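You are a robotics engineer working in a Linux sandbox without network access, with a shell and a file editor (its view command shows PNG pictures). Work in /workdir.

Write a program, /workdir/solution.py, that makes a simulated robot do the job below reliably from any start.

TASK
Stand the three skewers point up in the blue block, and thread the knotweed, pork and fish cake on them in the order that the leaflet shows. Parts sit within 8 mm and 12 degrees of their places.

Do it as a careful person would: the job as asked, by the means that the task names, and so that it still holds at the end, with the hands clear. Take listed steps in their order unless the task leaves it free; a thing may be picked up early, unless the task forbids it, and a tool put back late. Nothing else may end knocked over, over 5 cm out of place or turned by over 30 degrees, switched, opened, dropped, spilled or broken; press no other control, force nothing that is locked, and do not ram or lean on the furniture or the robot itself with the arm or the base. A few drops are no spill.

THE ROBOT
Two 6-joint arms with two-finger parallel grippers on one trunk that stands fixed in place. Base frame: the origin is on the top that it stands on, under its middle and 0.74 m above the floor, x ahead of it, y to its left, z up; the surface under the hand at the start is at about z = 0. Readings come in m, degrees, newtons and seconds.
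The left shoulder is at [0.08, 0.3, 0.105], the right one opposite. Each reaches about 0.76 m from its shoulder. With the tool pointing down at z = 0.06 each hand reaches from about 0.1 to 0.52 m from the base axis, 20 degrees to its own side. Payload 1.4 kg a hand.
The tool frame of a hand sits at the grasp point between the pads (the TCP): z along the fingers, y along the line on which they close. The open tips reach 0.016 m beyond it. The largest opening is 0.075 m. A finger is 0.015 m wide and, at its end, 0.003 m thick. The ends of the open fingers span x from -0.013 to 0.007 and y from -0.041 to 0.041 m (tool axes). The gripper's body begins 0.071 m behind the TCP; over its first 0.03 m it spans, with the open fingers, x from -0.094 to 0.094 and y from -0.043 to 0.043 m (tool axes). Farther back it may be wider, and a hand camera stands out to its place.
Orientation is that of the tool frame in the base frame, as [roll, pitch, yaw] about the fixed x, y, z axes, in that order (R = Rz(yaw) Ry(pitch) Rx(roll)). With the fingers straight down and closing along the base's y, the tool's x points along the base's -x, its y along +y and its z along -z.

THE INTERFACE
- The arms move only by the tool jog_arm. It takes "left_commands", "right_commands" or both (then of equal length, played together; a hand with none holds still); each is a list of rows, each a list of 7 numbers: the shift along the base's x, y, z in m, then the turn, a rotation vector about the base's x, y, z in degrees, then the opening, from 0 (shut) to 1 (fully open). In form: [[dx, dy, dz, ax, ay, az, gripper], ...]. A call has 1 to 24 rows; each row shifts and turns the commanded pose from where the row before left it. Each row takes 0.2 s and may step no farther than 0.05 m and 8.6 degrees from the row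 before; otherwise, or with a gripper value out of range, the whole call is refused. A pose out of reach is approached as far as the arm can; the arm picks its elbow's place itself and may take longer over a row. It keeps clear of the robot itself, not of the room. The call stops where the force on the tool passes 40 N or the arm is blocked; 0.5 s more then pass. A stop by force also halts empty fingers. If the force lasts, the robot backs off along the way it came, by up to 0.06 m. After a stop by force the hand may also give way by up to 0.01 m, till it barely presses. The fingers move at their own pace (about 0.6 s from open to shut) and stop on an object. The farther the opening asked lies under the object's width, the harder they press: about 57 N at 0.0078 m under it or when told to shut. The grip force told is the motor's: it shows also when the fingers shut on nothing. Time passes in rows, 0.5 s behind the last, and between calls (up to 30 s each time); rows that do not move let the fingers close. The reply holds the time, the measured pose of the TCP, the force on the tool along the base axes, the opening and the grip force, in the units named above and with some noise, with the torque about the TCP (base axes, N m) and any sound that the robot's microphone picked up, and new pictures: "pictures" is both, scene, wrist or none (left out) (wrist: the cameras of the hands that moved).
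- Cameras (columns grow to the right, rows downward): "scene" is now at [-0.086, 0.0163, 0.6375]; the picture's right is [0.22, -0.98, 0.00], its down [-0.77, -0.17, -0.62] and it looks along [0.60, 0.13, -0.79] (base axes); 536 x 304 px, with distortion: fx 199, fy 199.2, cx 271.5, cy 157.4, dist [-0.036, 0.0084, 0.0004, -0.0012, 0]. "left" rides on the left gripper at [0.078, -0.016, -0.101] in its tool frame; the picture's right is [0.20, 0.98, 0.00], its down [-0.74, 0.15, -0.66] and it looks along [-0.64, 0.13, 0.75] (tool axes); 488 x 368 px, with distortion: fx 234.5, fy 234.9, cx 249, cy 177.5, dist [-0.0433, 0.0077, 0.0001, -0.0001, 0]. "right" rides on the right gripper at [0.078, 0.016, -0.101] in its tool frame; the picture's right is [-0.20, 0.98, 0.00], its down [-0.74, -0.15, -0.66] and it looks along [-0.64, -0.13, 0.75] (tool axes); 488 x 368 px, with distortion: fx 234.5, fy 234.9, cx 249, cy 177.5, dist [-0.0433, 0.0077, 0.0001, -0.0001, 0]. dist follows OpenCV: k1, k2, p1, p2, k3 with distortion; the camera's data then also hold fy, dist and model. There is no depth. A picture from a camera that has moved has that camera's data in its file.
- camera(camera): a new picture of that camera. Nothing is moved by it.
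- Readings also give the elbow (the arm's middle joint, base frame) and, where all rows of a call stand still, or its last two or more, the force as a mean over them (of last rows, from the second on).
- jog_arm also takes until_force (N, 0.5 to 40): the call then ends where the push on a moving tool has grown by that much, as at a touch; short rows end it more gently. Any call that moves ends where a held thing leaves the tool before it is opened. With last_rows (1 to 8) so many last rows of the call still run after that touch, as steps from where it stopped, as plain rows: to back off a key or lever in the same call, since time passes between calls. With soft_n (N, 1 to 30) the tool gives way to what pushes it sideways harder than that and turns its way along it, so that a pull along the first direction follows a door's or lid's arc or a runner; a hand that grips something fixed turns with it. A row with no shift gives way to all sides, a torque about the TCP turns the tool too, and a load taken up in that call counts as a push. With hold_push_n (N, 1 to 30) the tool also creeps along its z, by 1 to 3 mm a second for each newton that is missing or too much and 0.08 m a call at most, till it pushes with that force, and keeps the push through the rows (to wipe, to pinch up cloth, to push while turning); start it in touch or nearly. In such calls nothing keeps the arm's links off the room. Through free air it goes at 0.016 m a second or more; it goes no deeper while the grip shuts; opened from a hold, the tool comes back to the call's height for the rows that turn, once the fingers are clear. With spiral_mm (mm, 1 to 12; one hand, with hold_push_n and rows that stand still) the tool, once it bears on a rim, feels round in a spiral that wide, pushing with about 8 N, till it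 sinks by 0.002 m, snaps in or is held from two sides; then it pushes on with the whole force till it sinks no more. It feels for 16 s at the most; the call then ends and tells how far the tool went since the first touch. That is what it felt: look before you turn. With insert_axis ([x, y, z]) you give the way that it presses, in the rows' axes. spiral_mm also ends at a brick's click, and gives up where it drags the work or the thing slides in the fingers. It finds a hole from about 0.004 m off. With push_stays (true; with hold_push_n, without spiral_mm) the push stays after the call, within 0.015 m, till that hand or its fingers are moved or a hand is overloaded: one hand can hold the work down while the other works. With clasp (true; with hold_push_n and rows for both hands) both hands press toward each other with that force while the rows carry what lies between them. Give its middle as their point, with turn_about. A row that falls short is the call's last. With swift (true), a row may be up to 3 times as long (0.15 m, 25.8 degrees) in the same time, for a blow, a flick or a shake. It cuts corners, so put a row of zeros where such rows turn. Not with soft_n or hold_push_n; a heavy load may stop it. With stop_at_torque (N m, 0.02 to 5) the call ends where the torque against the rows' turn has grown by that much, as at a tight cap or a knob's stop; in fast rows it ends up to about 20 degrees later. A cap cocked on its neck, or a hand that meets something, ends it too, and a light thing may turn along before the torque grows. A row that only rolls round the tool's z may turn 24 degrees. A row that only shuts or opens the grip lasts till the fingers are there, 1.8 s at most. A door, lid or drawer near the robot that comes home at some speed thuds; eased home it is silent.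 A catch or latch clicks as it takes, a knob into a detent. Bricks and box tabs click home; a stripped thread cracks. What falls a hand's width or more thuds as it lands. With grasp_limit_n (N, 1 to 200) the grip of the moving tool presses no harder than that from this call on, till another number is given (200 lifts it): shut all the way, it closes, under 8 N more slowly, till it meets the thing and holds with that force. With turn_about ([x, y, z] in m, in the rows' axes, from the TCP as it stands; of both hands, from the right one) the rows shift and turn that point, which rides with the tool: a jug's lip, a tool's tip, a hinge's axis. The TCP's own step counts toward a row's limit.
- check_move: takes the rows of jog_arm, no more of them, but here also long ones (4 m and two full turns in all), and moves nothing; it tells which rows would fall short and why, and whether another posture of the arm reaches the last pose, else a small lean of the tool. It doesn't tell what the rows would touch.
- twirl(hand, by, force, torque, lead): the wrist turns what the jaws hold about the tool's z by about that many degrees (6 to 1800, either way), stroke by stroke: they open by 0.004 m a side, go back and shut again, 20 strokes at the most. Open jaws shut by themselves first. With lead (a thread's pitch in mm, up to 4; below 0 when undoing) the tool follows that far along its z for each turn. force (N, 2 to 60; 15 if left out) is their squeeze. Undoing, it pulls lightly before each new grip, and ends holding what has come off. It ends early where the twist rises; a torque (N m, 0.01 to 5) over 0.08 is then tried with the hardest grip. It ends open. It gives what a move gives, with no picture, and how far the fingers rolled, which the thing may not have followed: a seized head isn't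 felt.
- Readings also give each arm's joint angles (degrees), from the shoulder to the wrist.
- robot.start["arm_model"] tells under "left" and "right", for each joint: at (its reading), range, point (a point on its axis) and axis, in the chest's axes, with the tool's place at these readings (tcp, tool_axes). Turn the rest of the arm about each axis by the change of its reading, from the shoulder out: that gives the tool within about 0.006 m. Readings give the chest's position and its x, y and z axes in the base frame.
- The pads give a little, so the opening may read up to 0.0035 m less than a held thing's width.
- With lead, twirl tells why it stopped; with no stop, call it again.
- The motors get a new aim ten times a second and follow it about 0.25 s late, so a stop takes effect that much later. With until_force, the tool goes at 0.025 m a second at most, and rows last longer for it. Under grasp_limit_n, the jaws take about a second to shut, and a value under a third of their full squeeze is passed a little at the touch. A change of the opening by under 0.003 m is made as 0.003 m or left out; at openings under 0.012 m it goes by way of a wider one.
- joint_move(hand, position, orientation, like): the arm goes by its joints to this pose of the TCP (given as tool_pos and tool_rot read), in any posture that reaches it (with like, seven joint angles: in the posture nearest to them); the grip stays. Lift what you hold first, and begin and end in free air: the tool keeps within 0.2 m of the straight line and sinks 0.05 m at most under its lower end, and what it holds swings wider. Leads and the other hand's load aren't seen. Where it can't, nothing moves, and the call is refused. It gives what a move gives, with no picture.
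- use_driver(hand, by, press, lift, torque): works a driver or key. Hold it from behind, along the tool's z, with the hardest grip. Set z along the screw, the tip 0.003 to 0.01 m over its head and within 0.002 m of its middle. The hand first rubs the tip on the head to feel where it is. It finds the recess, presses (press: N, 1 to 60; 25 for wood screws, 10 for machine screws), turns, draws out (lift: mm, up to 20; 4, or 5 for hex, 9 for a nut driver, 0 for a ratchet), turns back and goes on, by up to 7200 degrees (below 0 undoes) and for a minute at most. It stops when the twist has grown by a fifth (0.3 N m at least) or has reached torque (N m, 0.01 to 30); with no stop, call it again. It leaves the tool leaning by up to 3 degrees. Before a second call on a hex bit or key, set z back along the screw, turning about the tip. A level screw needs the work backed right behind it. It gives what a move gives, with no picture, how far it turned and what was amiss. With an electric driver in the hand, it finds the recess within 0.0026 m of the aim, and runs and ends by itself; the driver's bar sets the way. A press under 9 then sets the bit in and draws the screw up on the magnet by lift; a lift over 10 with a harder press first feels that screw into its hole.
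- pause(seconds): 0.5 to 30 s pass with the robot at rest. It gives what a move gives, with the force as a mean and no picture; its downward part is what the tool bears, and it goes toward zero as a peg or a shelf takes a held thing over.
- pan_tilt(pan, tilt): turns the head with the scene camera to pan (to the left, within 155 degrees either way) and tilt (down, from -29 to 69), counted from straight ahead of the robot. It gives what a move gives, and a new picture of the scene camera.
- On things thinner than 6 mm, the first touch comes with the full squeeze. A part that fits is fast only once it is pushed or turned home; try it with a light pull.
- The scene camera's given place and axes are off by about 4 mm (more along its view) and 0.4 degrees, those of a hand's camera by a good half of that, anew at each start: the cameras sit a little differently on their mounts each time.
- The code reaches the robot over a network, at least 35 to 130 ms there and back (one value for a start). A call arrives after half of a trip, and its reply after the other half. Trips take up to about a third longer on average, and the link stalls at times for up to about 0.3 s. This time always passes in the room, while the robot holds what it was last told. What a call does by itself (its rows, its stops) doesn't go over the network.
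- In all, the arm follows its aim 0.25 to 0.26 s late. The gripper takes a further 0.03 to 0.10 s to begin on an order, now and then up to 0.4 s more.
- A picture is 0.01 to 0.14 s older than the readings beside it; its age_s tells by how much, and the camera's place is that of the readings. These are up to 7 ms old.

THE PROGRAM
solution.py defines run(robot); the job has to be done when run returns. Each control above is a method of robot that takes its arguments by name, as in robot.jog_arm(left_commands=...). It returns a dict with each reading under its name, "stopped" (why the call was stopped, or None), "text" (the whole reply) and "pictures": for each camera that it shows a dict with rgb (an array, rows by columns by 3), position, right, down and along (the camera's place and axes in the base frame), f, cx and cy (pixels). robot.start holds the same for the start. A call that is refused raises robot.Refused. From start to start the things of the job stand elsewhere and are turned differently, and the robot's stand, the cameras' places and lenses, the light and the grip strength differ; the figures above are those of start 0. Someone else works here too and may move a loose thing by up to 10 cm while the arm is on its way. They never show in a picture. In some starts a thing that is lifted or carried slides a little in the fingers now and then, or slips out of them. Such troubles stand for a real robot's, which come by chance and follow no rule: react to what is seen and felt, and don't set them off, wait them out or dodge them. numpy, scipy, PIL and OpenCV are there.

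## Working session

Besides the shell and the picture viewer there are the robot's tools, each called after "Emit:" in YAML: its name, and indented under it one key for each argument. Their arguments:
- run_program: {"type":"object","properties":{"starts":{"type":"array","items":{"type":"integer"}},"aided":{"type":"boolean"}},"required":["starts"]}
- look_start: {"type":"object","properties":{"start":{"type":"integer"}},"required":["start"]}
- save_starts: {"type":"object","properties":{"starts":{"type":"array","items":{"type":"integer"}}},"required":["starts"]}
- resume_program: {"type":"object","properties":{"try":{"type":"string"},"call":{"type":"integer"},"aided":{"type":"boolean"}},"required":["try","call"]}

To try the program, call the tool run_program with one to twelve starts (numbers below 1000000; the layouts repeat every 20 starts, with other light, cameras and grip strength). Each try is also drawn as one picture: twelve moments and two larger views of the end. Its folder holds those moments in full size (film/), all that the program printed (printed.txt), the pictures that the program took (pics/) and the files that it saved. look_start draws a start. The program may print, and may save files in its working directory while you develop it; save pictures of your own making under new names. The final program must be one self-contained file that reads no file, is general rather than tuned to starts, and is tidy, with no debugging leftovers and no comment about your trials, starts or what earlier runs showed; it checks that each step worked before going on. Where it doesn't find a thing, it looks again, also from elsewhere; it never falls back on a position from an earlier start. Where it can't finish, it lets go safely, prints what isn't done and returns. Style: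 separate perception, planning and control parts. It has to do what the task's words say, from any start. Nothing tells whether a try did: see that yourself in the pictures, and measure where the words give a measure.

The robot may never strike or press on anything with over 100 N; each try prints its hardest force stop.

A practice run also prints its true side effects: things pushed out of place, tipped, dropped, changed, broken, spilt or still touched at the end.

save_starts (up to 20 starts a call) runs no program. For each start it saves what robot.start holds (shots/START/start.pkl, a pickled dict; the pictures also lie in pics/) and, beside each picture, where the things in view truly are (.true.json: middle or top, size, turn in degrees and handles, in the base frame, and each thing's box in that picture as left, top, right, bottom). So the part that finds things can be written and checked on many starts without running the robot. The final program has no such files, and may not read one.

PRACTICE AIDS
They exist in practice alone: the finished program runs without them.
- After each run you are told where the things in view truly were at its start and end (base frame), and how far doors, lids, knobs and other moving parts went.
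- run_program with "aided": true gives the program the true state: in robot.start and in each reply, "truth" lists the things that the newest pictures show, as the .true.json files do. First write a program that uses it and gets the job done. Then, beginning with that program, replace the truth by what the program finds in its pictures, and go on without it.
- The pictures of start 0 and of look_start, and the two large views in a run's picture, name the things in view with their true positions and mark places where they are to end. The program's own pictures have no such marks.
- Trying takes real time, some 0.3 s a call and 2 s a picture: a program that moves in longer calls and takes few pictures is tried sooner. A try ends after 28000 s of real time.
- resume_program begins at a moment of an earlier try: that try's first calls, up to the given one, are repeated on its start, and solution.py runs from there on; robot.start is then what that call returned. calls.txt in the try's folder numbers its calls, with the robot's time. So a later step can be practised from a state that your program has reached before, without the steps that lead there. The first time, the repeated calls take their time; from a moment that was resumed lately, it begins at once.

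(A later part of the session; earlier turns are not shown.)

```bash
cd /workdir; cat dev/src/30_plan.py
```

```text
# =========================================================================================
# Planning
# =========================================================================================

SKEWER_OPENING = 0.026
OVER_POINT = SKEWER_LENGTH + 0.032
RING_RELEASE = 0.01
RING_LIFT = 0.045
JOINT_REACH = np.array([0.4, 0.4, 0.35, 0.2, 0.18, 0.1])
UNFIT = -1.0

# How far an arm keeps from things on its way, before and after its errors are known
WIDE_MARGIN, MARGIN = 0.043, 0.025


@dataclass
class Obstacle:
    """A prism about its pose's origin: half sizes, widened in x and y by a rounding."""
    pose: np.ndarray
    half: np.ndarray
    rounding: float = 0.0

    def distance(self, points):
        local = abs((points - self.pose[:3, 3]) @ self.pose[:3, :3]) - self.half
        x, y, z = np.moveaxis(local, -1, 0)
        flat = np.hypot(np.maximum(x, 0), np.maximum(y, 0)) + np.minimum(np.maximum(x, y), 0)
        flat -= self.rounding
        return np.hypot(np.maximum(flat, 0), np.maximum(z, 0)) + np.minimum(np.maximum(flat, z), 0)


def cuboid(pose, low, high):
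    low, high = np.array(low, float), np.array(high, float)
    return Obstacle(pose @ frame(origin=(low + high) / 2), (high - low) / 2)


def cylinder(start, end, radius):
    start, end = np.array(start, float), np.array(end, float)
    return Obstacle(along(end - start, (start + end) / 2), UP * length(end - start) / 2, radius)


def arm_obstacles(hand, posture, opening):
    """An arm in a posture, for the other one to keep clear of."""
    tool, points, _ = hand.model.forward(posture)
    tips, roots = opening / 2 + 0.012, max(opening / 2 + 0.028, 0.05)
    bones = (points[1:3], link_spheres(points)[[4, 10], :3], points[3:5])
    return [cuboid(tool, (-0.04, -tips, -0.02), (0.008, tips, 0.018)),
            cuboid(tool, (-0.1, -roots, -0.12), (0.008, roots, -0.02)),
            cuboid(tool, (0, -0.04, -0.13), (0.105, 0.04, -0.085)),
            cylinder(*apply(tool, [(-0.044, 0, -0.1), (-0.044, 0, -0.21)]), 0.04),
            *(cylinder(a + 0.04 * unit(a - b), b + 0.04 * unit(b - a), 0.05) for a, b in bones)]


def fixed_obstacles(world):
    """The table, the head's post, the bounds of the working area and all large things."""
    room, card = np.eye(4), world.card
    trays = list(world.trays.values())
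    left, right = (max([0.49] + [way * tray[1, 3] + 0.25 for tray in trays]) for way in (1, -1))
    top = 0 if len(trays) == len(HEAP_KINDS) else 0.028
    found = [cuboid(room, (-1, -1, -1), (1, 1, top)), cylinder((0, 0, 0), (0, 0, 0.7), 0.065),
             cuboid(room, (-1, left, 0), (1, 1, 1)), cuboid(room, (-1, -1, 0), (1, -right, 1)),
             cuboid(room, (card[0, 3] + 0.22, -1, 0), (1, 1, 1)),
             cuboid(card @ CARD_FACE, (-CARD_SIZE[0] / 2 - 0.005, 0, -0.04),
                    (CARD_SIZE[0] / 2 + 0.005, CARD_SIZE[1], 0.006))]
    for kind, (x, y, z) in BOX_SIZE.items():
        found.append(cuboid(world.carrier(kind), (-x / 2, -y / 2, 0), (x / 2, y / 2, z)))
    for tray, quarter in itertools.product(trays, range(4)):
        x, y = np.roll(TRAY_SIZE[:2], quarter) / 2
        found.append(cuboid(tray @ on_table(0, 0, quarter * np.pi / 2), (x - 0.01, -y, 0),
                            (x, y, TRAY_SIZE[2])))
    return found


def obstacles(world, skip=()):
    """All but the robot and what it holds. While a skewer is missing, it may be in any slot."""
    things = [thing for thing in world.things if thing.on not in SIDES and thing not in skip]
    if world.lacks_skewer():
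        things += [Thing("skewer", box, in_slot(box, i)[0])
                   for box in BOXES for i in world.free_slots(box)]
    found = fixed_obstacles(world)
    for thing in things:
        ends, radius = thing.extent()
        found.append(cylinder(*apply(world.pose(thing), ends), radius))
    return found


def leeway(hand, postures):
    """How far postures are from the joints' limits, and from the hand meeting its own arm."""
    tool, points, _ = hand.model.chain.forward(np.nan_to_num(postures))
    body = np.stack(grid(np.linspace(-0.07, 0.004, 4), [-0.058, 0, 0.058], [-0.072, -0.047],
                         [0.07]), -1)
    camera = (0.084, -0.016 * OUTWARD[hand.side], -0.107, 0.083)
    spheres = carried(tool, np.vstack([body, camera]))
    foot, least = points[:, :1] * [1, 1, 0], 0.2 * (hand.model.room(postures) - 3 * DEG)
    base, upper_arm = (foot, foot + 0.095 * UP, 0), (points[:, 1:2], points[:, 2:3], 0.014)
    for start, end, slimmer in (base, upper_arm):
        offsets, run = spheres[..., :3] - start, end - start
        share = np.clip((offsets * run).sum(-1) / length(run) ** 2, 0, 1)
        gaps = length(offsets - share[..., None] * run) - spheres[..., 3] + slimmer
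        least = np.minimum(least, 2 * gaps.min(1))
    return least


def span(a, b):
    """Roughly how far the hand moves between two postures."""
    return length((a - b) * JOINT_REACH)


def strain(hand, poses):
    """A small cost for postures that are cramped, far away, or like one that has failed."""
    postures = np.nan_to_num(hand.model.backward(poses))
    cost = 0.006 * ramp(-leeway(hand, postures), -0.06, 0) + 0.004 * span(postures, hand.q)
    for posture in hand.shunned:
        cost += 0.03 * ramp(-span(postures, posture), -0.08, -0.02)
    return cost


class Space:
    """The free space of one arm, with its fingers at an opening and perhaps a load in them."""

    FAR, DEEP = 0.05, 0.008

    def __init__(self, hand, obstacles, opening, load=None):
        self.hand, self.obstacles = hand, obstacles
        self.spheres = hand_spheres(hand.side, round(opening, 3))
        if load is not None:
            self.spheres = np.vstack([self.spheres, load])

    def clearance(self, postures):
        """The least gap to any obstacle for each posture."""
        gaps = np.full(len(postures), self.FAR)
        tool, points, _ = self.hand.model.forward(postures)
        for spheres in (carried(tool, self.spheres), link_spheres(points)):
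            low = (spheres[..., :3] - spheres[..., 3:]).min(1)
            high = (spheres[..., :3] + spheres[..., 3:]).max(1)
            for thing in self.obstacles:
                half = thing.half + [thing.rounding, thing.rounding, 0]
                extent = abs(thing.pose[:3, :3]) @ half
                apart = np.maximum(low - thing.pose[:3, 3], thing.pose[:3, 3] - high) - extent
                near = length(np.maximum(apart, 0)) <= np.maximum(gaps, 0)
                near &= gaps > -self.DEEP
                if near.any():
                    found = thing.distance(spheres[near, :, :3]) - spheres[near, :, 3]
                    gaps[near] = np.minimum(gaps[near], found.min(1))
        return gaps

    def gaps(self, poses, heights=(0,)):
        """The least gap for each pose, raised by each of the heights; below 0 if out of reach."""
        least = np.full(len(poses), self.FAR)
        for height in heights:
            postures = self.hand.model.backward(shifted(poses, np.multiply.outer(height, UP)))
            least[leeway(self.hand, postures) < 0] = UNFIT
            usable = least > -self.DEEP
            least[usable] = np.minimum(least[usable], self.clearance(postures[usable]))
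        return least

    def best_free(self, poses, rating, margin):
        """The best rated of the poses that keep a margin."""
        for batch in np.array_split(poses[np.argsort(-rating)], len(poses) // 200 + 1):
            free = batch[self.gaps(batch) >= margin]
            if len(free):
                return free[0]
        raise Setback(f"there is no free place for the {self.hand.side} hand")

    def route(self, start, goal, margin):
        """Postures that lead from start to goal, with the margin or as much of it as can be."""
        random = np.random.default_rng(0)
        for share in (1, 0.6, 0.6, 0.3) if np.isfinite(goal).all() else ():
            postures = self.search(np.array([start, goal]), share * margin, random)
            if postures is not None:
                return postures
        raise Setback(f"there is no free way for the {self.hand.side} arm")

    def search(self, ends, margin, random):
        """A short chain of postures between two ends, near which it may be as tight as they are."""
        tight, cramped = self.clearance(ends) - 0.003, leeway(self.hand, ends) - 0.003

        def free(postures):
            away = 0.12 * span(postures[:, None], ends)
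            return ((leeway(self.hand, postures) >= np.minimum((cramped + away).min(1), 0))
                    & (self.clearance(postures) >= np.minimum((tight + away).min(1), margin)))

        def passable(a, b):
            shares = np.linspace(0, 1, int(span(a, b) / 0.012) + 2)[1:, None]
            return all(free(a + (b - a) * shares[i::3]).all() for i in (1, 0, 2))

        if passable(*ends):
            return ends[1:]
        shares = np.clip(random.uniform(-0.3, 1.3, (700, 1)), 0, 1)
        scatter = random.standard_normal((700, 6)) * random.uniform(0.015, 0.13, (700, 1))
        nodes = ends[0] + (ends[1] - ends[0]) * shares + scatter / np.maximum(JOINT_REACH, 0.25)
        nodes = np.vstack([ends, nodes[free(nodes)][:200]])
        spans = span(nodes[:, None], nodes)
        queue, chains = [(0.0, 0.0, 0, 0)], {}
        for _ in range(3000):
            if not queue:
                break
            _, cost, node, parent = heapq.heappop(queue)
            if node not in chains and (node == 0 or passable(nodes[parent], nodes[node])):
                chains[node] = chains[parent] + [node] if node else []
                if node == 1:
                    return nodes[chains[node]]
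                for other in set(range(len(nodes))) - set(chains):
                    further = cost + spans[node, other] + 0.02
                    heapq.heappush(queue, (further + 1.5 * spans[other, 1], further, other, node))
        return None


def transit_space(world, hand, extra=()):
    """The space in which an arm travels: with its load, and with the other arm where it is."""
    other, held, load = world.other(hand), world.held(hand), None
    if held:
        ends, radius = held.extent()
        load = rod(*apply(held.local, ends), radius, int(length(ends[1] - ends[0]) / 0.008) + 1)
    around = obstacles(world) + arm_obstacles(other, other.q, other.opening) + list(extra)
    return Space(hand, around, max(hand.opening, hand.jaws), load)


def is_in_the_way(other, hand, poses):
    """Whether the other arm is near some poses of a hand, or near its way to the first."""
    postures = hand.model.backward(poses)
    postures = np.vstack([np.linspace(hand.q, postures[0], 12)[1:], postures])
    space = Space(hand, arm_obstacles(other, other.q, other.opening), FULL_OPENING)
    return space.clearance(np.nan_to_num(postures)).min() < 0.035


def plan_rest(world, hand):
    """A pose high over the arm's own side, clear of the middle of the table."""
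    way = OUTWARD[hand.side]
    x, y, z, azimuth = grid([0.24, 0.28], [0.31, 0.35, 0.39], [0.21, 0.25, 0.29],
                            DEG * np.arange(0, 31, 10))
    poses = tool_pose(np.c_[x, way * y, z], way * azimuth, 15 * DEG + 3.5 * (z - 0.19))
    rating = transit_space(world, hand).gaps(poses) + 0.03 * y - 0.02 * z - strain(hand, poses)
    return poses[rating.argmax()]


@functools.lru_cache(maxsize=2)
def viewpoints(hand):
    """Many tool poses that an arm can take over the table."""
    low, high = np.clip(hand.model.chain.limits.T + [[9 * DEG], [-9 * DEG]], -2, 3)
    high[0], random, found = -low[0], np.random.default_rng(0), []
    for _ in range(8):
        poses = hand.model.chain.forward(random.uniform(low, high, (30000, 6)))[0]
        found.append(poses[(poses[:, 0, 3] > 0) & (abs(poses[:, 2, 3] - 0.25) < 0.21)])
    return np.vstack(found)


def choose_view(space, points, margin, merit):
    """The free and easy tool pose that frames some points, and has the most merit.

    merit(poses, eyes) rates many poses, given with the places of the camera.
    """
    hand, random = space.hand, np.random.default_rng(0)
    poses = viewpoints(hand)
    local = apply(inverse(poses @ hand.lens), points.mean(0))
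    poses = poses[hand.sight.shows(local, 20) & (abs(length(local) - 0.29) < 0.13)]
    for step in (0.025, 0.018, 0.012, 0.007, 0):
        poses = poses[hand.model.room(hand.model.backward(poses)) > 9 * DEG]
        poses = poses[leeway(hand, hand.model.backward(poses)) > 0.02]
        local = apply(inverse(poses @ hand.lens), points)
        rating = 2 * hand.sight.shows(local, 10).mean(1) + 0.4 * hand.sight.shows(local, 50).mean(1)
        rating += merit(poses, apply(poses, hand.lens[:3, 3])) - 40 * strain(hand, poses)
        best = space.best_free(poses, rating, margin)
        twists = step * random.standard_normal((800, 6)) * [6, 6, 6, 1, 1, 1]
        poses = nudged(best, np.vstack([np.zeros(6), twists]))
    return best


def share_in_sight(eyes, points, spheres):
    """For each eye, the share of the points that no sphere hides."""
    shares = np.zeros(len(eyes))
    for point in points:
        offsets, rays = spheres[:, :3] - point, unit(eyes - point)
        ahead = rays @ offsets.T
        cut = (offsets ** 2).sum(1) - ahead ** 2 < spheres[:, 3] ** 2
        shares += ~(cut & (ahead > spheres[:, 3]) & (ahead < length(eyes - point)[:, None])).any(1)
    return shares / len(points)


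def plan_novel_view(world, hand, used):
    """A pose that shows block and holder, in a posture unlike the used ones."""
    points = np.vstack([apply(world.carrier(kind), np.c_[rectangle(*size[:2]), [size[2]] * 4])
                        for kind, size in BOX_SIZE.items()])

    def merit(poses, eyes):
        postures, sight = hand.model.backward(poses), points.mean(0) - eyes
        novelty = [length((postures - q) * [2, 1, 1, 1, 1.5, 0.6]) for q in used]
        rating = np.minimum(np.min(novelty, 0), 1.5) if used else -2 * span(postures, hand.q)
        return rating - 4 * abs(length(sight) - 0.24) - 2 * ramp(unit(sight)[:, 2], -0.6, -0.3)

    return choose_view(transit_space(world, hand), points, hand.margin + 0.006, merit)


def plan_view(world, hand, points, distance, direction, tried):
    """A pose that shows some points, along a direction if it can, unlike the tried eyes."""
    hiding = world.spheres(hand)

    def merit(_, eyes):
        sight = points.mean(0) - eyes
        rating = 2 * unit(sight) @ unit(direction) - abs(length(sight) / distance - 1)
        rating -= sum(ramp(-length(eyes - eye), -0.12, 0) for eye in tried)
        return rating + share_in_sight(eyes, points, hiding)

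    return choose_view(transit_space(world, hand), points, MARGIN, merit)


def plan_watch(world, hand, worker_poses, points):
    """A pose from which one hand's camera sees the other's work from the side.

    No other skewer should show before or behind the work.
    """
    worker, target = world.other(hand), points.mean(0)
    fingers = hand_spheres(worker.side, round(worker.opening, 3))
    hiding = np.vstack([carried(worker_poses[0], fingers), world.thing_spheres(SIDES)])
    own = unit((target - apply(worker_poses[0], worker.lens[:3, 3])) * [1, 1, 0])
    shafts = np.vstack([rod(*apply(world.pose(thing), thing.extent()[0]), 0.012, 14)
                        for thing in world.things if thing.kind == "skewer"])
    shafts = shafts[length(shafts[:, :2] - target[:2]) > 0.03]

    def merit(_, eyes):
        sight = unit(target - eyes)
        across = abs(np.cross(unit(sight * [1, 1, 0]), own)[:, 2])
        rating = 2 * share_in_sight(eyes, points, np.vstack([hiding, shafts]))
        rating += share_in_sight(2 * target - eyes, points, shafts) + 1.5 * np.minimum(across, 0.85)
        return rating - 4 * np.maximum(length(target - eyes), 0.17) - abs(sight[:, 2] + 0.5)

    reserved = [part for posture in worker.model.backward(worker_poses)
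                for part in arm_obstacles(worker, posture, worker.opening + 0.02)]
    return choose_view(transit_space(world, hand, reserved), points, MARGIN, merit)


@dataclass
class Pick:
    """How to take a thing: the tool's pose in its frame, the opening, the height to come from."""
    rating: float
    hand: "Hand"
    thing: Thing
    grasp: np.ndarray
    opening: float
    lift: float


@dataclass
class Planting:
    """Where a skewer is to stand: a box, and its pose on that."""
    rating: float
    box: str
    local: np.ndarray


@dataclass
class Threading:
    """A ring's poses on a skewer: just over the point, and as far down as the hand is free."""
    rating: float
    over: np.ndarray
    down: np.ndarray


def best_of(options, complaint):
    options = [option for option in options if option.rating > UNFIT / 2]
    if not options:
        raise Setback(complaint)
    return max(options, key=lambda option: option.rating)


def skewer_ease(hand, around, poses, heights, least):
    """Rates tool poses at which a skewer is taken or left, by the gaps on the way in and out."""
    gaps = Space(hand, around, SKEWER_OPENING).gaps(poses, heights)
    return np.where(gaps > least, np.minimum(gaps, 0.015) - strain(hand, poses), UNFIT)


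def plantings(world, hand, skewer, grasps, boxes, least):
    """Each way to stand a skewer in a free slot, rated for each grasp; the holder is a detour."""
    around, heights = obstacles(world, [skewer]), (0, 0.035, OVER_POINT - grasps[:, 2, 3])
    for box in boxes:
        for local in (pose for slot in world.free_slots(box) for pose in in_slot(box, slot)):
            ease = skewer_ease(hand, around, world.carrier(box) @ local @ grasps, heights, least)
            yield ease - 0.05 * (box == "holder"), box, local


def plan_planting(world, hand, boxes):
    """The best slot for a held skewer; the one that it came from is the last choice."""
    skewer, options = world.held(hand), []
    grasp, came_from = inverse(skewer.local), apply(skewer.source, skewer.seat[:3, 3])
    for ease, box, local in plantings(world, hand, skewer, grasp[None], boxes, 0.002):
        same = length(apply(world.carrier(box), local[:3, 3]) - came_from) < 0.025
        options.append(Planting(ease[0] - 0.05 * same, box, local))
    return best_of(options, "the skewer cannot go into a slot as it is held")


def skewer_grasps(pose):
    """Tool poses in the frame of a standing or lying skewer, their merits, and the lifts."""
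    if is_standing(pose):
        azimuth, tilt, depth = grid(DEG * np.arange(0, 360, 10), DEG * np.arange(5, 66, 10),
                                    [0.025, 0.04])
        grasps = tool_pose(np.outer(SKEWER_LENGTH - depth, UP), azimuth, tilt)
        grasps = grasps @ frame(origin=-PAD * [1, 0, 0])
        return grasps, 0.1 * depth - 0.005 * abs(tilt - 15 * DEG), OVER_POINT - grasps[:, 2, 3]
    flip, tilt, depth = grid([0, np.pi], DEG * np.arange(-35, 36, 5), [0.02, 0.035, 0.05, 0.07])
    tips = apply(pose, np.outer(SKEWER_LENGTH - depth, UP))
    tips[:, 2] += FINGER_FRONT * abs(np.sin(tilt)) - 1.5 * SKEWER_RADIUS
    poses = tool_pose(tips, heading(pose[:3, 2]) + flip, tilt) @ frame(origin=-UP * FINGER[0, 0])
    return inverse(pose) @ poses, 0.1 * depth - 0.01 * abs(tilt), np.full(len(poses), 0.05)


def plan_skewer_pick(world):
    """The best way to take a loose skewer so that it can be stood up.

    A lying one comes first, and so does one that there are only few ways to take.
    """
    lying = [skewer for skewer in world.loose("skewer") if skewer.on == "table"]
    least, lowest = (0, 0.005) if lying else (0.004, 0)
    options = []
    for skewer in lying or world.loose("skewer"):
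        pose, around, ratings = world.pose(skewer), obstacles(world, [skewer]), []
        grasps, merits, lifts = skewer_grasps(pose)
        for hand in world.hands.values():
            rating = merits + skewer_ease(hand, around, pose @ grasps, (lowest, 0.03, lifts), least)
            usable = rating > UNFIT / 2
            ways = plantings(world, hand, skewer, grasps[usable], BOXES, 0.004)
            rating[usable] += np.max([ease for ease, _, _ in ways], 0)
            ratings.append(rating)
        urgency = 0.03 * ramp(-(np.array(ratings) > 0).sum(), -40, -10)
        for hand, rating in zip(world.hands.values(), ratings):
            best = rating.argmax()
            options.append(Pick(rating[best] + urgency, hand, skewer, grasps[best], SKEWER_OPENING,
                                lifts[best]))
    return best_of(options, "no skewer can be taken for a free slot")


def plan_threading(world, hand, stack, kind, grasp):
    """The best way to put a ring on a stack, given the tool's pose in the ring's frame."""
    radius, height = RING_SIZE[kind]
    skewer = world.pose(stack.skewer)
    levels = np.linspace(SKEWER_LENGTH + height / 2 + 0.01, stack.top() + height / 2 + 0.002, 20)
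    spin, flip = grid(DEG * np.arange(0, 360, 10), [0, np.pi])
    rings = on_table(0, 0, spin) @ frame(turn(np.outer(flip, [1, 0, 0])), levels[0] * UP)
    space = Space(hand, obstacles(world), 2 * radius + RING_RELEASE)
    rings = rings[space.gaps(skewer @ rings @ grasp, (0, 0.015)) > 0.006]
    if not len(rings):
        return Threading(UNFIT, None, None)
    ways = shifted(rings[:, None], np.outer(levels - levels[0], UP))
    gaps = space.gaps((skewer @ ways @ grasp).reshape(-1, 4, 4)).reshape(len(rings), -1)
    gaps = np.minimum.accumulate(gaps, 1)
    reached = (gaps > 0.004).sum(1) - 1
    rating = -0.15 * (levels[reached] - levels[-1]) - strain(hand, skewer @ rings @ grasp)
    rating += 0.5 * np.minimum(gaps[np.arange(len(rings)), reached // 2], 0.01)
    rating[levels[reached] > max(SKEWER_LENGTH - height, levels[-1] + 0.01)] = UNFIT
    best = rating.argmax()
    return Threading(rating[best], rings[best], ways[best, reached[best]])


def plan_held_threading(world, hand, stack):
    ring = world.held(hand)
    options = [plan_threading(world, hand, stack, ring.kind, inverse(ring.seat))]
    return best_of(options if ring.match > POOR_MATCH else [],
                   f"the {ring.kind} cannot be threaded as it is held")


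def ring_grasps(pose):
    """For each way of holding a ring that stands or lies, the tool poses that give it.

    The slanted ways for a standing ring are for skewers that cannot be reached otherwise.
    """
    if is_standing(pose):
        azimuths, above = DEG * np.arange(0, 360, 6), 0.004
        tilts = (-30, -20, -10, 0, 10, 20, 30, 38, 45)
    else:
        azimuths = heading(pose[:3, 2]) + np.add(*grid([0, np.pi], DEG * np.array([0, -8, 8])))
        tilts, above = (-30, -20, -10, 0, 10), 0.002
    for tilt in tilts:
        yield tilt, tool_pose(pose[:3, 3] + UP * above, azimuths, tilt * DEG) @ frame(origin=-PAD)


def ring_gaps(world, hand, ring, poses, opening):
    """The gaps on the way down to a loose ring; the fingers may come close to the table."""
    around = obstacles(world, [ring])[1:] + [cuboid(np.eye(4), (-1, -1, -1), (1, 1, -0.004))]
    return Space(hand, around, opening).gaps(poses, (0, 0.015, RING_LIFT))


def plan_ring_pick(world, stack, kind):
    """The best way to take a ring of a kind so that it can be threaded on a stack.

    Where there is no other way, a finger may brush a neighbour or the tray's rim, or the ring
    is taken only to be set down in a better place.
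    """
    options, threadings = [], {}
    for hand, ring in itertools.product(world.hands.values(), world.supply(kind)):
        standing = is_standing(ring.local)
        merit = 0.01 * standing + 0.02 * min(ring.match - 0.6, 0)
        merit += 0.01 * np.clip(OUTWARD[hand.side] * ring.local[1, 3] / 0.1, -1, 0)
        for (tilt, poses), slack in itertools.product(ring_grasps(ring.local), (0.012, 0.007)):
            opening = 2 * RING_SIZE[kind][0] + slack
            gaps = ring_gaps(world, hand, ring, poses, opening)
            ease = np.minimum(gaps, 0.005) + 8 * np.minimum(gaps, 0) + slack / 3
            ease -= strain(hand, poses) + 0.02 * abs(poses[:, :3, 1] @ ring.local[:3, 2])
            if gaps[ease.argmax()] > -0.006:
                grasp, style = inverse(ring.local) @ poses[ease.argmax()], (hand, standing, tilt)
                if style not in threadings:
                    held = inverse(seated(kind, inverse(grasp)))
                    threadings[style] = plan_threading(world, hand, stack, kind, held).rating
                rating = merit + ease.max() + max(threadings[style], -0.2)
                rating -= 0.002 * standing * max(abs(tilt - 10) - 20, 0)
                options.append(Pick(rating, hand, ring, grasp, opening, RING_LIFT))
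    return best_of(options, f"no {kind} can be taken for its skewer")


def plan_set_down(world, hand):
    """The tool's pose at which to let go of a ring: in a roomy part of a tray, for both hands."""
    ring = world.held(hand)
    radius, height = RING_SIZE[ring.kind]
    pose = ring.source @ ring.seat
    rest = FLOOR + (height / 2 if is_standing(pose) else radius)
    level = frame(pose[:3, :3], rest * UP) @ inverse(ring.seat)
    spots = on_table(*grid(np.linspace(-0.07, 0.07, 9), np.linspace(-0.05, 0.05, 7),
                           DEG * np.arange(0, 360, 20)))
    poses = np.vstack([tray @ spots @ level for tray in world.trays.values()])
    shoulders = np.array([each.model.chain.points[0] for each in world.hands.values()])
    reach = length((poses[:, None, :3, 3] - shoulders)[..., :2])
    awkward = reach.max(1) + 2 * np.maximum(0.21 - reach.min(1), 0)
    space = Space(hand, obstacles(world)[1:], 2 * radius + RING_RELEASE,
                  np.r_[ring.seat[:3, 3], 0.02])
    gaps = space.gaps(poses, (0, RING_LIFT))
    return poses[(np.minimum(gaps, 0.008) - 0.05 * awkward - strain(hand, poses)).argmax()]


def adjust_ring_pick(world, pick, planned):
    """The tool's pose for a ring that was seen anew; None if that calls for another plan."""
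    seen = pick.thing.local
    swing = 0 if is_standing(seen) else wrap(heading(seen[:3, 2]) - heading(planned[:3, 2]), np.pi)
    shift = (seen - planned)[:3, 3]
    goals = np.array([planned, nudged(planned, np.r_[swing * UP, shift])]) @ pick.grasp
    before, after = ring_gaps(world, pick.hand, pick.thing, goals, pick.opening)
    alike = is_standing(seen) == is_standing(planned) and abs(swing) < 20 * DEG
    return goals[1] if alike and after > min(max(before, -0.006), 0) - 0.002 else None
```

```bash
cd /workdir; cat dev/src/50_job.py
```

```text
class Job:
    """The steps of the job. Each checks its result and raises Setback if that is wrong."""

    ATTEMPTS = 8

    def __init__(self, robot):
        self.link = Link(robot)
        self.hands = {side: Hand(self.link, side) for side in SIDES}
        self.world = World(self.hands)
        self.scene, self.trays_checked, self.lost_at = None, False, np.zeros(3)

    # Travelling

    def travel(self, hand, pose):
        """Takes an arm to a pose by a free route, and checks that it has got there."""
        goal = hand.model.backward(pose)
        try:
            for _ in range(2):
                route = transit_space(self.world, hand).route(hand.q, goal, hand.margin)
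                stopped = hand.follow(route, 0.025)
                if stopped:
                    raise Setback(f"the {hand.side} arm has stopped: {stopped}")
                if span(hand.q, goal) < 0.015:
                    return
            raise Setback(f"the {hand.side} arm does not get to its goal")
        except Setback:
            hand.shunned.append(np.nan_to_num(goal))
            raise

    def take_post(self, hand, plan, *arguments):
        """Travels to the pose that a plan gives, and plans anew if the arm cannot get there."""
        for _ in range(2):
            with contextlib.suppress(Setback):
                return self.travel(hand, plan(self.world, hand, *arguments))
            self.check_grip(hand)
        return self.travel(hand, plan(self.world, hand, *arguments))

    def rest(self, *hands):
        for hand in sorted(hands, key=lambda hand: -hand.pose[2, 3]):
            if not hand.resting:
                self.take_post(hand, plan_rest)
                hand.resting = True

    def advance(self, hand, poses):
        """Travels to the first of some poses, with the other arm clear of all of them."""
        other = self.world.other(hand)
        if is_in_the_way(other, hand, poses):
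            self.rest(other)
        self.travel(hand, poses[0])

    # Looking

    def shoot(self, hand):
        reply = self.link.call("camera", camera=hand.side)
        return self.world.picture(hand.side, reply["pictures"][hand.side])

    def look(self, hand, touching=False):
        """A picture that has been taken into the survey. An arm that touches is bent by that."""
        picture = self.shoot(hand)
        picture.jitter = JITTER * (8 if touching else 1)
        astray = self.world.track(picture)
        self.world.survey.settle()
        if astray:
            raise Setback(f"the {astray[0]} is not where it was")
        return picture

    def aim(self, hand, plan, *arguments):
        """Takes an empty hand's camera to a viewpoint, the fingers wide out of its sight."""
        if hand.jaws < FULL_OPENING:
            hand.set_jaws(FULL_OPENING)
        self.take_post(hand, plan, *arguments)

    def view(self, points, distance, direction, earlier=(), side=None):
        """A picture of some points, from another place than the earlier ones."""
        eye = points.mean(0) - distance * unit(direction)
        hand = self.hands[side or ("left" if eye[1] > 0 else "right")]
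        self.rest(self.world.other(hand))
        self.aim(hand, plan_view, points, distance, direction, [picture.eye for picture in earlier])
        return self.look(hand)

    def view_from_both_sides(self, points, across):
        """Two pictures that look down at a slant, with and against a level direction."""
        first = self.view(points, 0.24, across - 0.7 * UP)
        return [first, self.view(points, 0.24, -across - 0.7 * UP, [first])]

    def sweep(self):
        """Pictures of the whole table, twice over, beginning where a thing was last lost."""
        spots = np.stack(grid([0.15, 0.33], np.linspace(-0.5, 0.5, 7), [0]), -1)
        spots = spots[np.argsort(length(spots - self.lost_at))]
        for direction, spot in itertools.product(((0.25, 0, -1), (-0.3, 0.5, -1)), spots):
            with contextlib.suppress(Setback):
                yield self.view(spot + disc(0.09), 0.27, direction)

    # Taking stock

    def overview(self):
        """Finds the large things with the head's camera; tells whether a box had moved."""
        world = self.world
        for pan, tilt in ((0, 55), (20, 50), (-20, 60)):
            reply = self.link.call("pan_tilt", pan=pan, tilt=tilt)
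            self.scene = world.picture("scene", reply["pictures"]["scene"])
            with contextlib.suppress(Setback):
                world.find_card(self.scene)
                moved = [world.find_box(self.scene, kind) for kind in BOXES]
                world.track(self.scene)
                return any(moved)
        raise Setback("the leaflet, the block and the holder are not all in sight")

    def calibrate(self, hand, count):
        """Looks at block and holder from postures that differ much, to learn the arm's errors."""
        self.rest(self.world.other(hand))
        used, misfits = [], 0
        while len(used) < count:
            self.aim(hand, plan_novel_view, used)
            if self.world.track(self.shoot(hand)):
                hand.shunned.append(hand.q)
                misfits += 1
            else:
                used.append(hand.q)
            if misfits > 1:
                raise Setback("the block or the holder is not where it was")
            if len(used) > 1:
                hand.margin = MARGIN

    def read_order(self):
        world, pictures = self.world, []
        for side in SIDES[::-1] * 2:
            facing = -(world.card @ CARD_FACE)[:3, 2]
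            pictures.append(self.view(drawn_rings(world.card), 0.25, facing, pictures, side))
            order = world.read_card(pictures[-1])
            if order:
                runs_left = world.carrier("block")[1, 0] > 0
                world.stacks = [Stack(wanted) for wanted in (order[::-1] if runs_left else order)]
                return
        raise Setback("the leaflet could not be read")

    def scan_trays(self):
        """Finds the trays, and the rings in and around them."""
        world = self.world
        for kind in HEAP_KINDS:
            known = [place_of(world.trays[kind])] if kind in world.trays else []
            middle = world.trays[kind][:3, 3] if known else find_heap(self.scene, kind)
            pictures = []
            for shift in (0.02, -0.02):
                pictures.append(self.view(middle + disc(0.07) + (shift, 0, 0), 0.27, (0.25, 0, -1)))
                world.note_rings(pictures[-1])
                near = [ring.local[:3, 3] for ring in world.loose(*RING_SIZE)
                        if length(ring.local[:3, 3] - middle) < 0.13]
                middle = np.mean(near, 0) if len(near) > 2 else middle
            world.trays[kind] = find_tray(pictures, known + [(*middle[:2], np.pi / 2)])
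        self.trays_checked = True

    def take_stock(self):
        """After a setback: draws the arms back and finds again what may have moved."""
        self.trays_checked = False
        for hand in self.hands.values():
            self.check_grip(hand)
        self.rest(*self.hands.values())
        if self.overview():
            for hand in self.hands.values():
                if not self.world.held(hand):
                    self.calibrate(hand, 1)

    # Taking and carrying

    def holding(self):
        return next((hand for hand in self.hands.values() if self.world.held(hand)), None)

    def strike_off(self, thing):
        """Takes a thing out of the books until it is seen again."""
        self.lost_at = self.world.pose(thing)[:3, 3]
        self.world.things.remove(thing)

    def check_grip(self, hand):
        thing = self.world.held(hand)
        if thing and not hand.has_hold(thing.kind):
            self.strike_off(thing)

    def insist_on_grip(self, hand):
        self.check_grip(hand)
        if not self.world.held(hand):
            raise Setback("the fingers have lost their load")

    def approach(self, pick):
        """Brings the open hand over a thing and looks at it."""
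        goal = self.world.pose(pick.thing) @ pick.grasp
        pick.hand.set_jaws(pick.opening)
        self.advance(pick.hand, np.array([shifted(goal, UP * pick.lift), goal]))
        return self.look(pick.hand)

    @contextlib.contextmanager
    def grasping(self, pick, goal):
        """Goes down and grips a thing; lifts it afterward."""
        hand, thing = pick.hand, pick.thing
        hand.settle(shifted(goal, UP * (pick.lift - 0.012)))
        with hand.returning_to(shifted(goal, UP * pick.lift)):
            hand.slide(goal, 0.008)
            hand.settle(goal, PAD, 0.001, 2)
            if length(apply(hand.pose, PAD) - apply(goal, PAD)) > 0.0045:
                raise Setback(f"the fingers do not get down to the {thing.kind}")
            hand.grip(thing.kind)
            if not hand.has_hold(thing.kind):
                hand.set_jaws(pick.opening)
                self.strike_off(thing)
                raise Setback(f"the fingers have missed the {thing.kind}")
            thing.seat = seated(thing.kind, inverse(hand.pose) @ self.world.pose(thing))
            thing.on, thing.local, thing.source = hand.side, thing.seat, hand.pose
            yield
        self.insist_on_grip(hand)

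    def put_back(self, hand):
        """Sets a ring down in a tray, or a skewer where it was taken."""
        thing = self.world.held(hand)
        goal = thing.source if thing.kind == "skewer" else plan_set_down(self.world, hand)
        above = shifted(goal, UP * RING_LIFT)
        self.advance(hand, np.array([above, goal]))
        hand.settle(shifted(goal, 0.015 * UP))
        with hand.returning_to(above):
            hand.slide(shifted(goal, 0.001 * UP), 0.005, until_force=8)
            hand.set_jaws(hand.opening + RING_RELEASE)
            self.strike_off(thing)

    def bring(self, hand, poses, points):
        """Carries a thing to the first of some poses, and posts the other hand to watch there."""
        self.advance(hand, poses)
        self.aim(self.world.other(hand), plan_watch, poses[1:], points)

    def look_at_work(self, hand, touching=False):
        """Sees with both cameras how a thing sits in the fingers; gives the pictures."""
        self.insist_on_grip(hand)
        thing = self.world.held(hand)
        pictures, seat = [self.look(hand, touching), self.look(self.world.other(hand))], thing.seat
        if self.world.note_held(pictures, hand) < POOR_MATCH:
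            raise Setback(f"the {thing.kind} is not to be seen in the fingers")
        if length(twist_between(seat, thing.seat)[:3]) > 10 * DEG:
            raise Setback(f"the {thing.kind} has turned in the fingers")
        return pictures

    # The skewers

    def find_skewer(self):
        """Looks for a missing skewer in the slots, and then all over the table."""
        world = self.world
        for box in filter(world.free_slots, BOXES):
            corners = np.stack(grid([-0.06, 0.06], [0], [0.04, 0.15]), -1)
            pose = world.carrier(box)
            pictures = self.view_from_both_sides(apply(pose, corners), pose[:3, 1])
            if any(world.note_planted(pictures, box, in_slot(box, slot)[0])
                   for slot in world.free_slots(box)):
                return
        for picture in self.sweep():
            skewer = world.lying_skewer(picture)
            if skewer:
                ends = apply(skewer.local, skewer.extent()[0])
                across = np.cross(skewer.local[:3, 2], UP)
                if world.note_lying([picture, *self.view_from_both_sides(ends, across)], skewer):
                    return
        raise Setback("a skewer is missing")

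    def fetch_skewer(self):
        world = self.world
        pick = plan_skewer_pick(world)
        hand, skewer, picture = pick.hand, pick.thing, self.approach(pick)
        home = upright(skewer) if skewer.on == "holder" else None
        if home is not None and world.note_standing([picture], skewer) < GOOD_MATCH:
            self.strike_off(skewer)
            raise Setback("a skewer is not where it was")
        with self.grasping(pick, world.pose(skewer) @ pick.grasp):
            if home is not None:
                self.draw_out(hand, home)
        return hand

    def draw_out(self, hand, home):
        """Rights a gripped skewer in its slot, and draws it out without the holder."""
        world, skewer = self.world, self.world.held(hand)
        righted = world.carrier("holder") @ home @ inverse(skewer.seat)
        hand.slide(shifted(righted, 0.003 * UP))
        before = world.holder_match(self.shoot(hand))
        hand.slide(shifted(righted, 0.026 * UP), 0.004)
        risen = world.holder_match(self.shoot(hand)) < 0.55 * before
        world.survey.loosen("holder", [0.002, 0.002, 1.5 * DEG])
        if risen:
            hand.slide(righted, 0.003)
            hand.set_jaws(SKEWER_OPENING)
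            skewer.on, skewer.local = "holder", home
            raise Setback("the holder comes up with the skewer")

    def plant(self, hand, plan):
        """Stands the held skewer in a slot."""
        world, skewer = self.world, self.world.held(hand)
        full = BOX_SIZE[plan.box][2] - SLOT_FLOOR[plan.box]

        def mouth():
            return shifted(world.carrier(plan.box) @ plan.local, UP * full)

        def tool_at(height, twist=0):
            return shifted(mouth(), UP * height) @ on_table(0, 0, twist) @ inverse(skewer.local)

        def foot():
            return apply(inverse(mouth()), world.pose(skewer)[:3, 3])

        def align(twist):
            world.note_twist(self.look_at_work(hand), skewer)
            for height in (0.008, 0.004, 0.004, 0.004, 0.004):
                hand.settle(tool_at(height, twist), skewer.local[:3, 3], 0.0004)
                self.look_at_work(hand)
                if length(foot()[:2]) < 0.0007 and foot()[2] < 0.006:
                    break

        def depth_reached():
            world.survey.loosen(plan.box, [0.0005, 0.0005, 0.3 * DEG])
            self.look_at_work(hand, touching=True)
            return -foot()[2]

        def sink():
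            depth = -foot()[2]
            for stage in (0.008, 0.017, full + 0.001):
                if depth < stage - 0.003:
                    hand.slide(shifted(hand.pose, UP * (depth - stage)), 0.003)
                    depth = depth_reached()
                if depth < stage - 0.006:
                    break
            if depth < CAUGHT and length(foot()[:2]) < 0.0018:
                hand.feel_for_hole()
                depth = depth_reached()
            return depth

        self.bring(hand, np.array([tool_at(height) for height in (0.025, 0.01, -full)]),
                   apply(mouth(), np.outer([0.002, 0.015, 0.03, 0.06], UP)))
        for twist in (0, 0, 4, -4, 7, -7):
            align(twist * DEG)
            with hand.returning_to(tool_at(0.012)):
                if sink() >= CAUGHT:
                    hand.set_jaws(SKEWER_OPENING)
                    self.strike_off(skewer)
                    break
        else:
            raise Setback("the skewer does not go into its slot")
        hand.slide(shifted(hand.pose, UP * (plan.local[2, 3] + OVER_POINT - hand.pose[2, 3])))
        pictures = [self.look(eye) for eye in self.hands.values()]
        if not world.note_planted(pictures, plan.box, plan.local):
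            raise Setback("the skewer does not stand in its slot")

    def stand_skewer(self):
        world = self.world
        if world.lacks_skewer() and not self.holding():
            self.find_skewer()
        if world.free_slots("block"):
            hand = self.holding() or self.fetch_skewer()
            plan = self.plan_or_put_back(hand, plan_planting, BOXES)
            self.plant(hand, plan)
            if plan.box != "block":
                raise Setback("the skewer needs another grip")

    def plan_or_put_back(self, hand, plan, *arguments):
        try:
            return plan(self.world, hand, *arguments)
        except Setback:
            self.put_back(hand)
            raise

    # The rings

    def find_ring(self, kind):
        """Makes sure that a loose ring of a kind is known, if need be by a search."""
        if not self.trays_checked:
            self.scan_trays()
        pictures = self.sweep()
        while not self.world.supply(kind):
            picture = next(pictures, None)
            if picture is None:
                raise Setback(f"a piece of {kind} is missing")
            self.world.note_rings(picture)

    def fetch_ring(self, stack, kind):
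        world = self.world
        self.find_ring(kind)
        for _ in range(4):
            pick = plan_ring_pick(world, stack, kind)
            ring, planned = pick.thing, pick.thing.local
            world.note_rings(self.approach(pick))
            if ring not in world.loose(kind):
                break
            goal = adjust_ring_pick(world, pick, planned)
            if goal is not None:
                with self.grasping(pick, goal):
                    return pick.hand
        raise Setback(f"the {kind} is not as it was")

    def holds_next_ring(self, stack):
        """Takes a close look whether a ring that was let go or lost is on its stack."""
        points = apply(self.world.pose(stack.skewer), disc(0.015) + UP * (stack.top() + 0.011))
        pictures = self.view_from_both_sides(points, self.world.carrier("block")[:3, 1])
        stack.unsure = False
        return self.world.note_threaded(pictures, stack, 0.4)

    def thread_ring(self, stack):
        world, kind = self.world, stack.wanted[len(stack.rings)]
        if stack.unsure and not self.holding() and self.holds_next_ring(stack):
            return
        hand = self.holding() or self.fetch_ring(stack, kind)
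        ring, radius = world.held(hand), RING_SIZE[kind][0]
        way = self.plan_or_put_back(hand, plan_held_threading, stack)

        def tool_at(local, above=0.0):
            held = frame(ring.seat[:3, :3], ring.local[:3, 3])
            return shifted(world.pose(stack.skewer) @ local @ inverse(held), UP * above)

        def middle():
            return apply(inverse(world.pose(stack.skewer)), world.pose(ring)[:3, 3])

        points = np.vstack([way.over[:3, 3] + disc(radius)[::2] - 0.008 * UP,
                            np.outer(SKEWER_LENGTH - np.array([0, 0.005, 0.015, 0.025]), UP)])
        stack.unsure = True
        self.bring(hand, np.array([tool_at(way.over, 0.012), tool_at(way.over), tool_at(way.down)]),
                   apply(world.pose(stack.skewer), points))
        hand.slide(tool_at(way.over))
        for allowed in (0.0013, 0.0013, 0.0015, 0.0018, 0.0022, 0.0025):
            if world.note_standing(self.look_at_work(hand), stack.skewer) < POOR_MATCH:
                raise Setback("the skewer is not to be seen")
            if length(middle()[:2]) < allowed:
                break
            hand.settle(tool_at(way.over), ring.local[:3, 3])
        else:
            raise Setback(f"the {kind} does not come to rest over the point")
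        with hand.returning_to(tool_at(way.over, 0.012)):
            hand.slide(tool_at(way.down), 0.004)
            self.look_at_work(hand)
            if length(middle()[:2]) > 0.007 or middle()[2] > SKEWER_LENGTH - 0.005:
                raise Setback(f"the {kind} has missed the point")
            hand.set_jaws(2 * radius + RING_RELEASE)
            self.strike_off(ring)
        pictures = [self.look(eye) for eye in self.hands.values()]
        if not world.note_threaded(pictures, stack, 0.4) and not self.holds_next_ring(stack):
            raise Setback(f"the {kind} is not on its stack")

    # The whole job

    def attempt(self, step, *arguments):
        """Tries a step until it works, each time with other postures than those that failed."""
        for hand in self.hands.values():
            hand.shunned.clear()
        for attempt in range(self.ATTEMPTS):
            try:
                if attempt:
                    self.take_stock()
                return step(*arguments)
            except Setback as setback:
                print(f"Setback: {setback}.")
                for hand in self.hands.values():
                    hand.shunned += [] if hand.resting else [hand.q]
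        raise Setback("a step has failed too often")

    def carry_out(self):
        world, hands = self.world, self.hands.values()
        self.overview()
        world.things = [Thing("skewer", "holder", in_slot("holder", i)[0]) for i in range(SKEWERS)]
        self.attempt(self.take_stock)
        for hand in hands:
            self.attempt(self.calibrate, hand, 6)
        self.attempt(self.read_order)
        self.attempt(self.scan_trays)
        while world.free_slots("block"):
            self.attempt(self.stand_skewer)
        for _, stack in itertools.product(range(LAYERS), world.stacks):
            self.attempt(self.thread_ring, stack)
        self.attempt(self.rest, *hands)

    def give_up(self):
        """Sets down what is held, draws back and tells what is left to do."""
        world, hand = self.world, self.holding()
        with contextlib.suppress(Setback):
            if hand and world.held(hand).kind == "skewer":
                self.plant(hand, plan_planting(world, hand, ["holder"]))
        with contextlib.suppress(Setback):
            if self.holding():
                self.put_back(hand)
        with contextlib.suppress(Setback):
            if world.things:
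                self.rest(*self.hands.values())
        missing = [kind for stack in world.stacks for kind in stack.wanted[len(stack.rings):]]
        print(f"Not done: {len(world.free_slots('block'))} skewers are not in the block;",
              "not threaded:", ", ".join(missing) if world.stacks else "all")


def run(robot):
    job = Job(robot)
    try:
        job.carry_out()
        print("Done.")
    except Setback as setback:
        print(f"Giving up: {setback}.")
        job.give_up()
```

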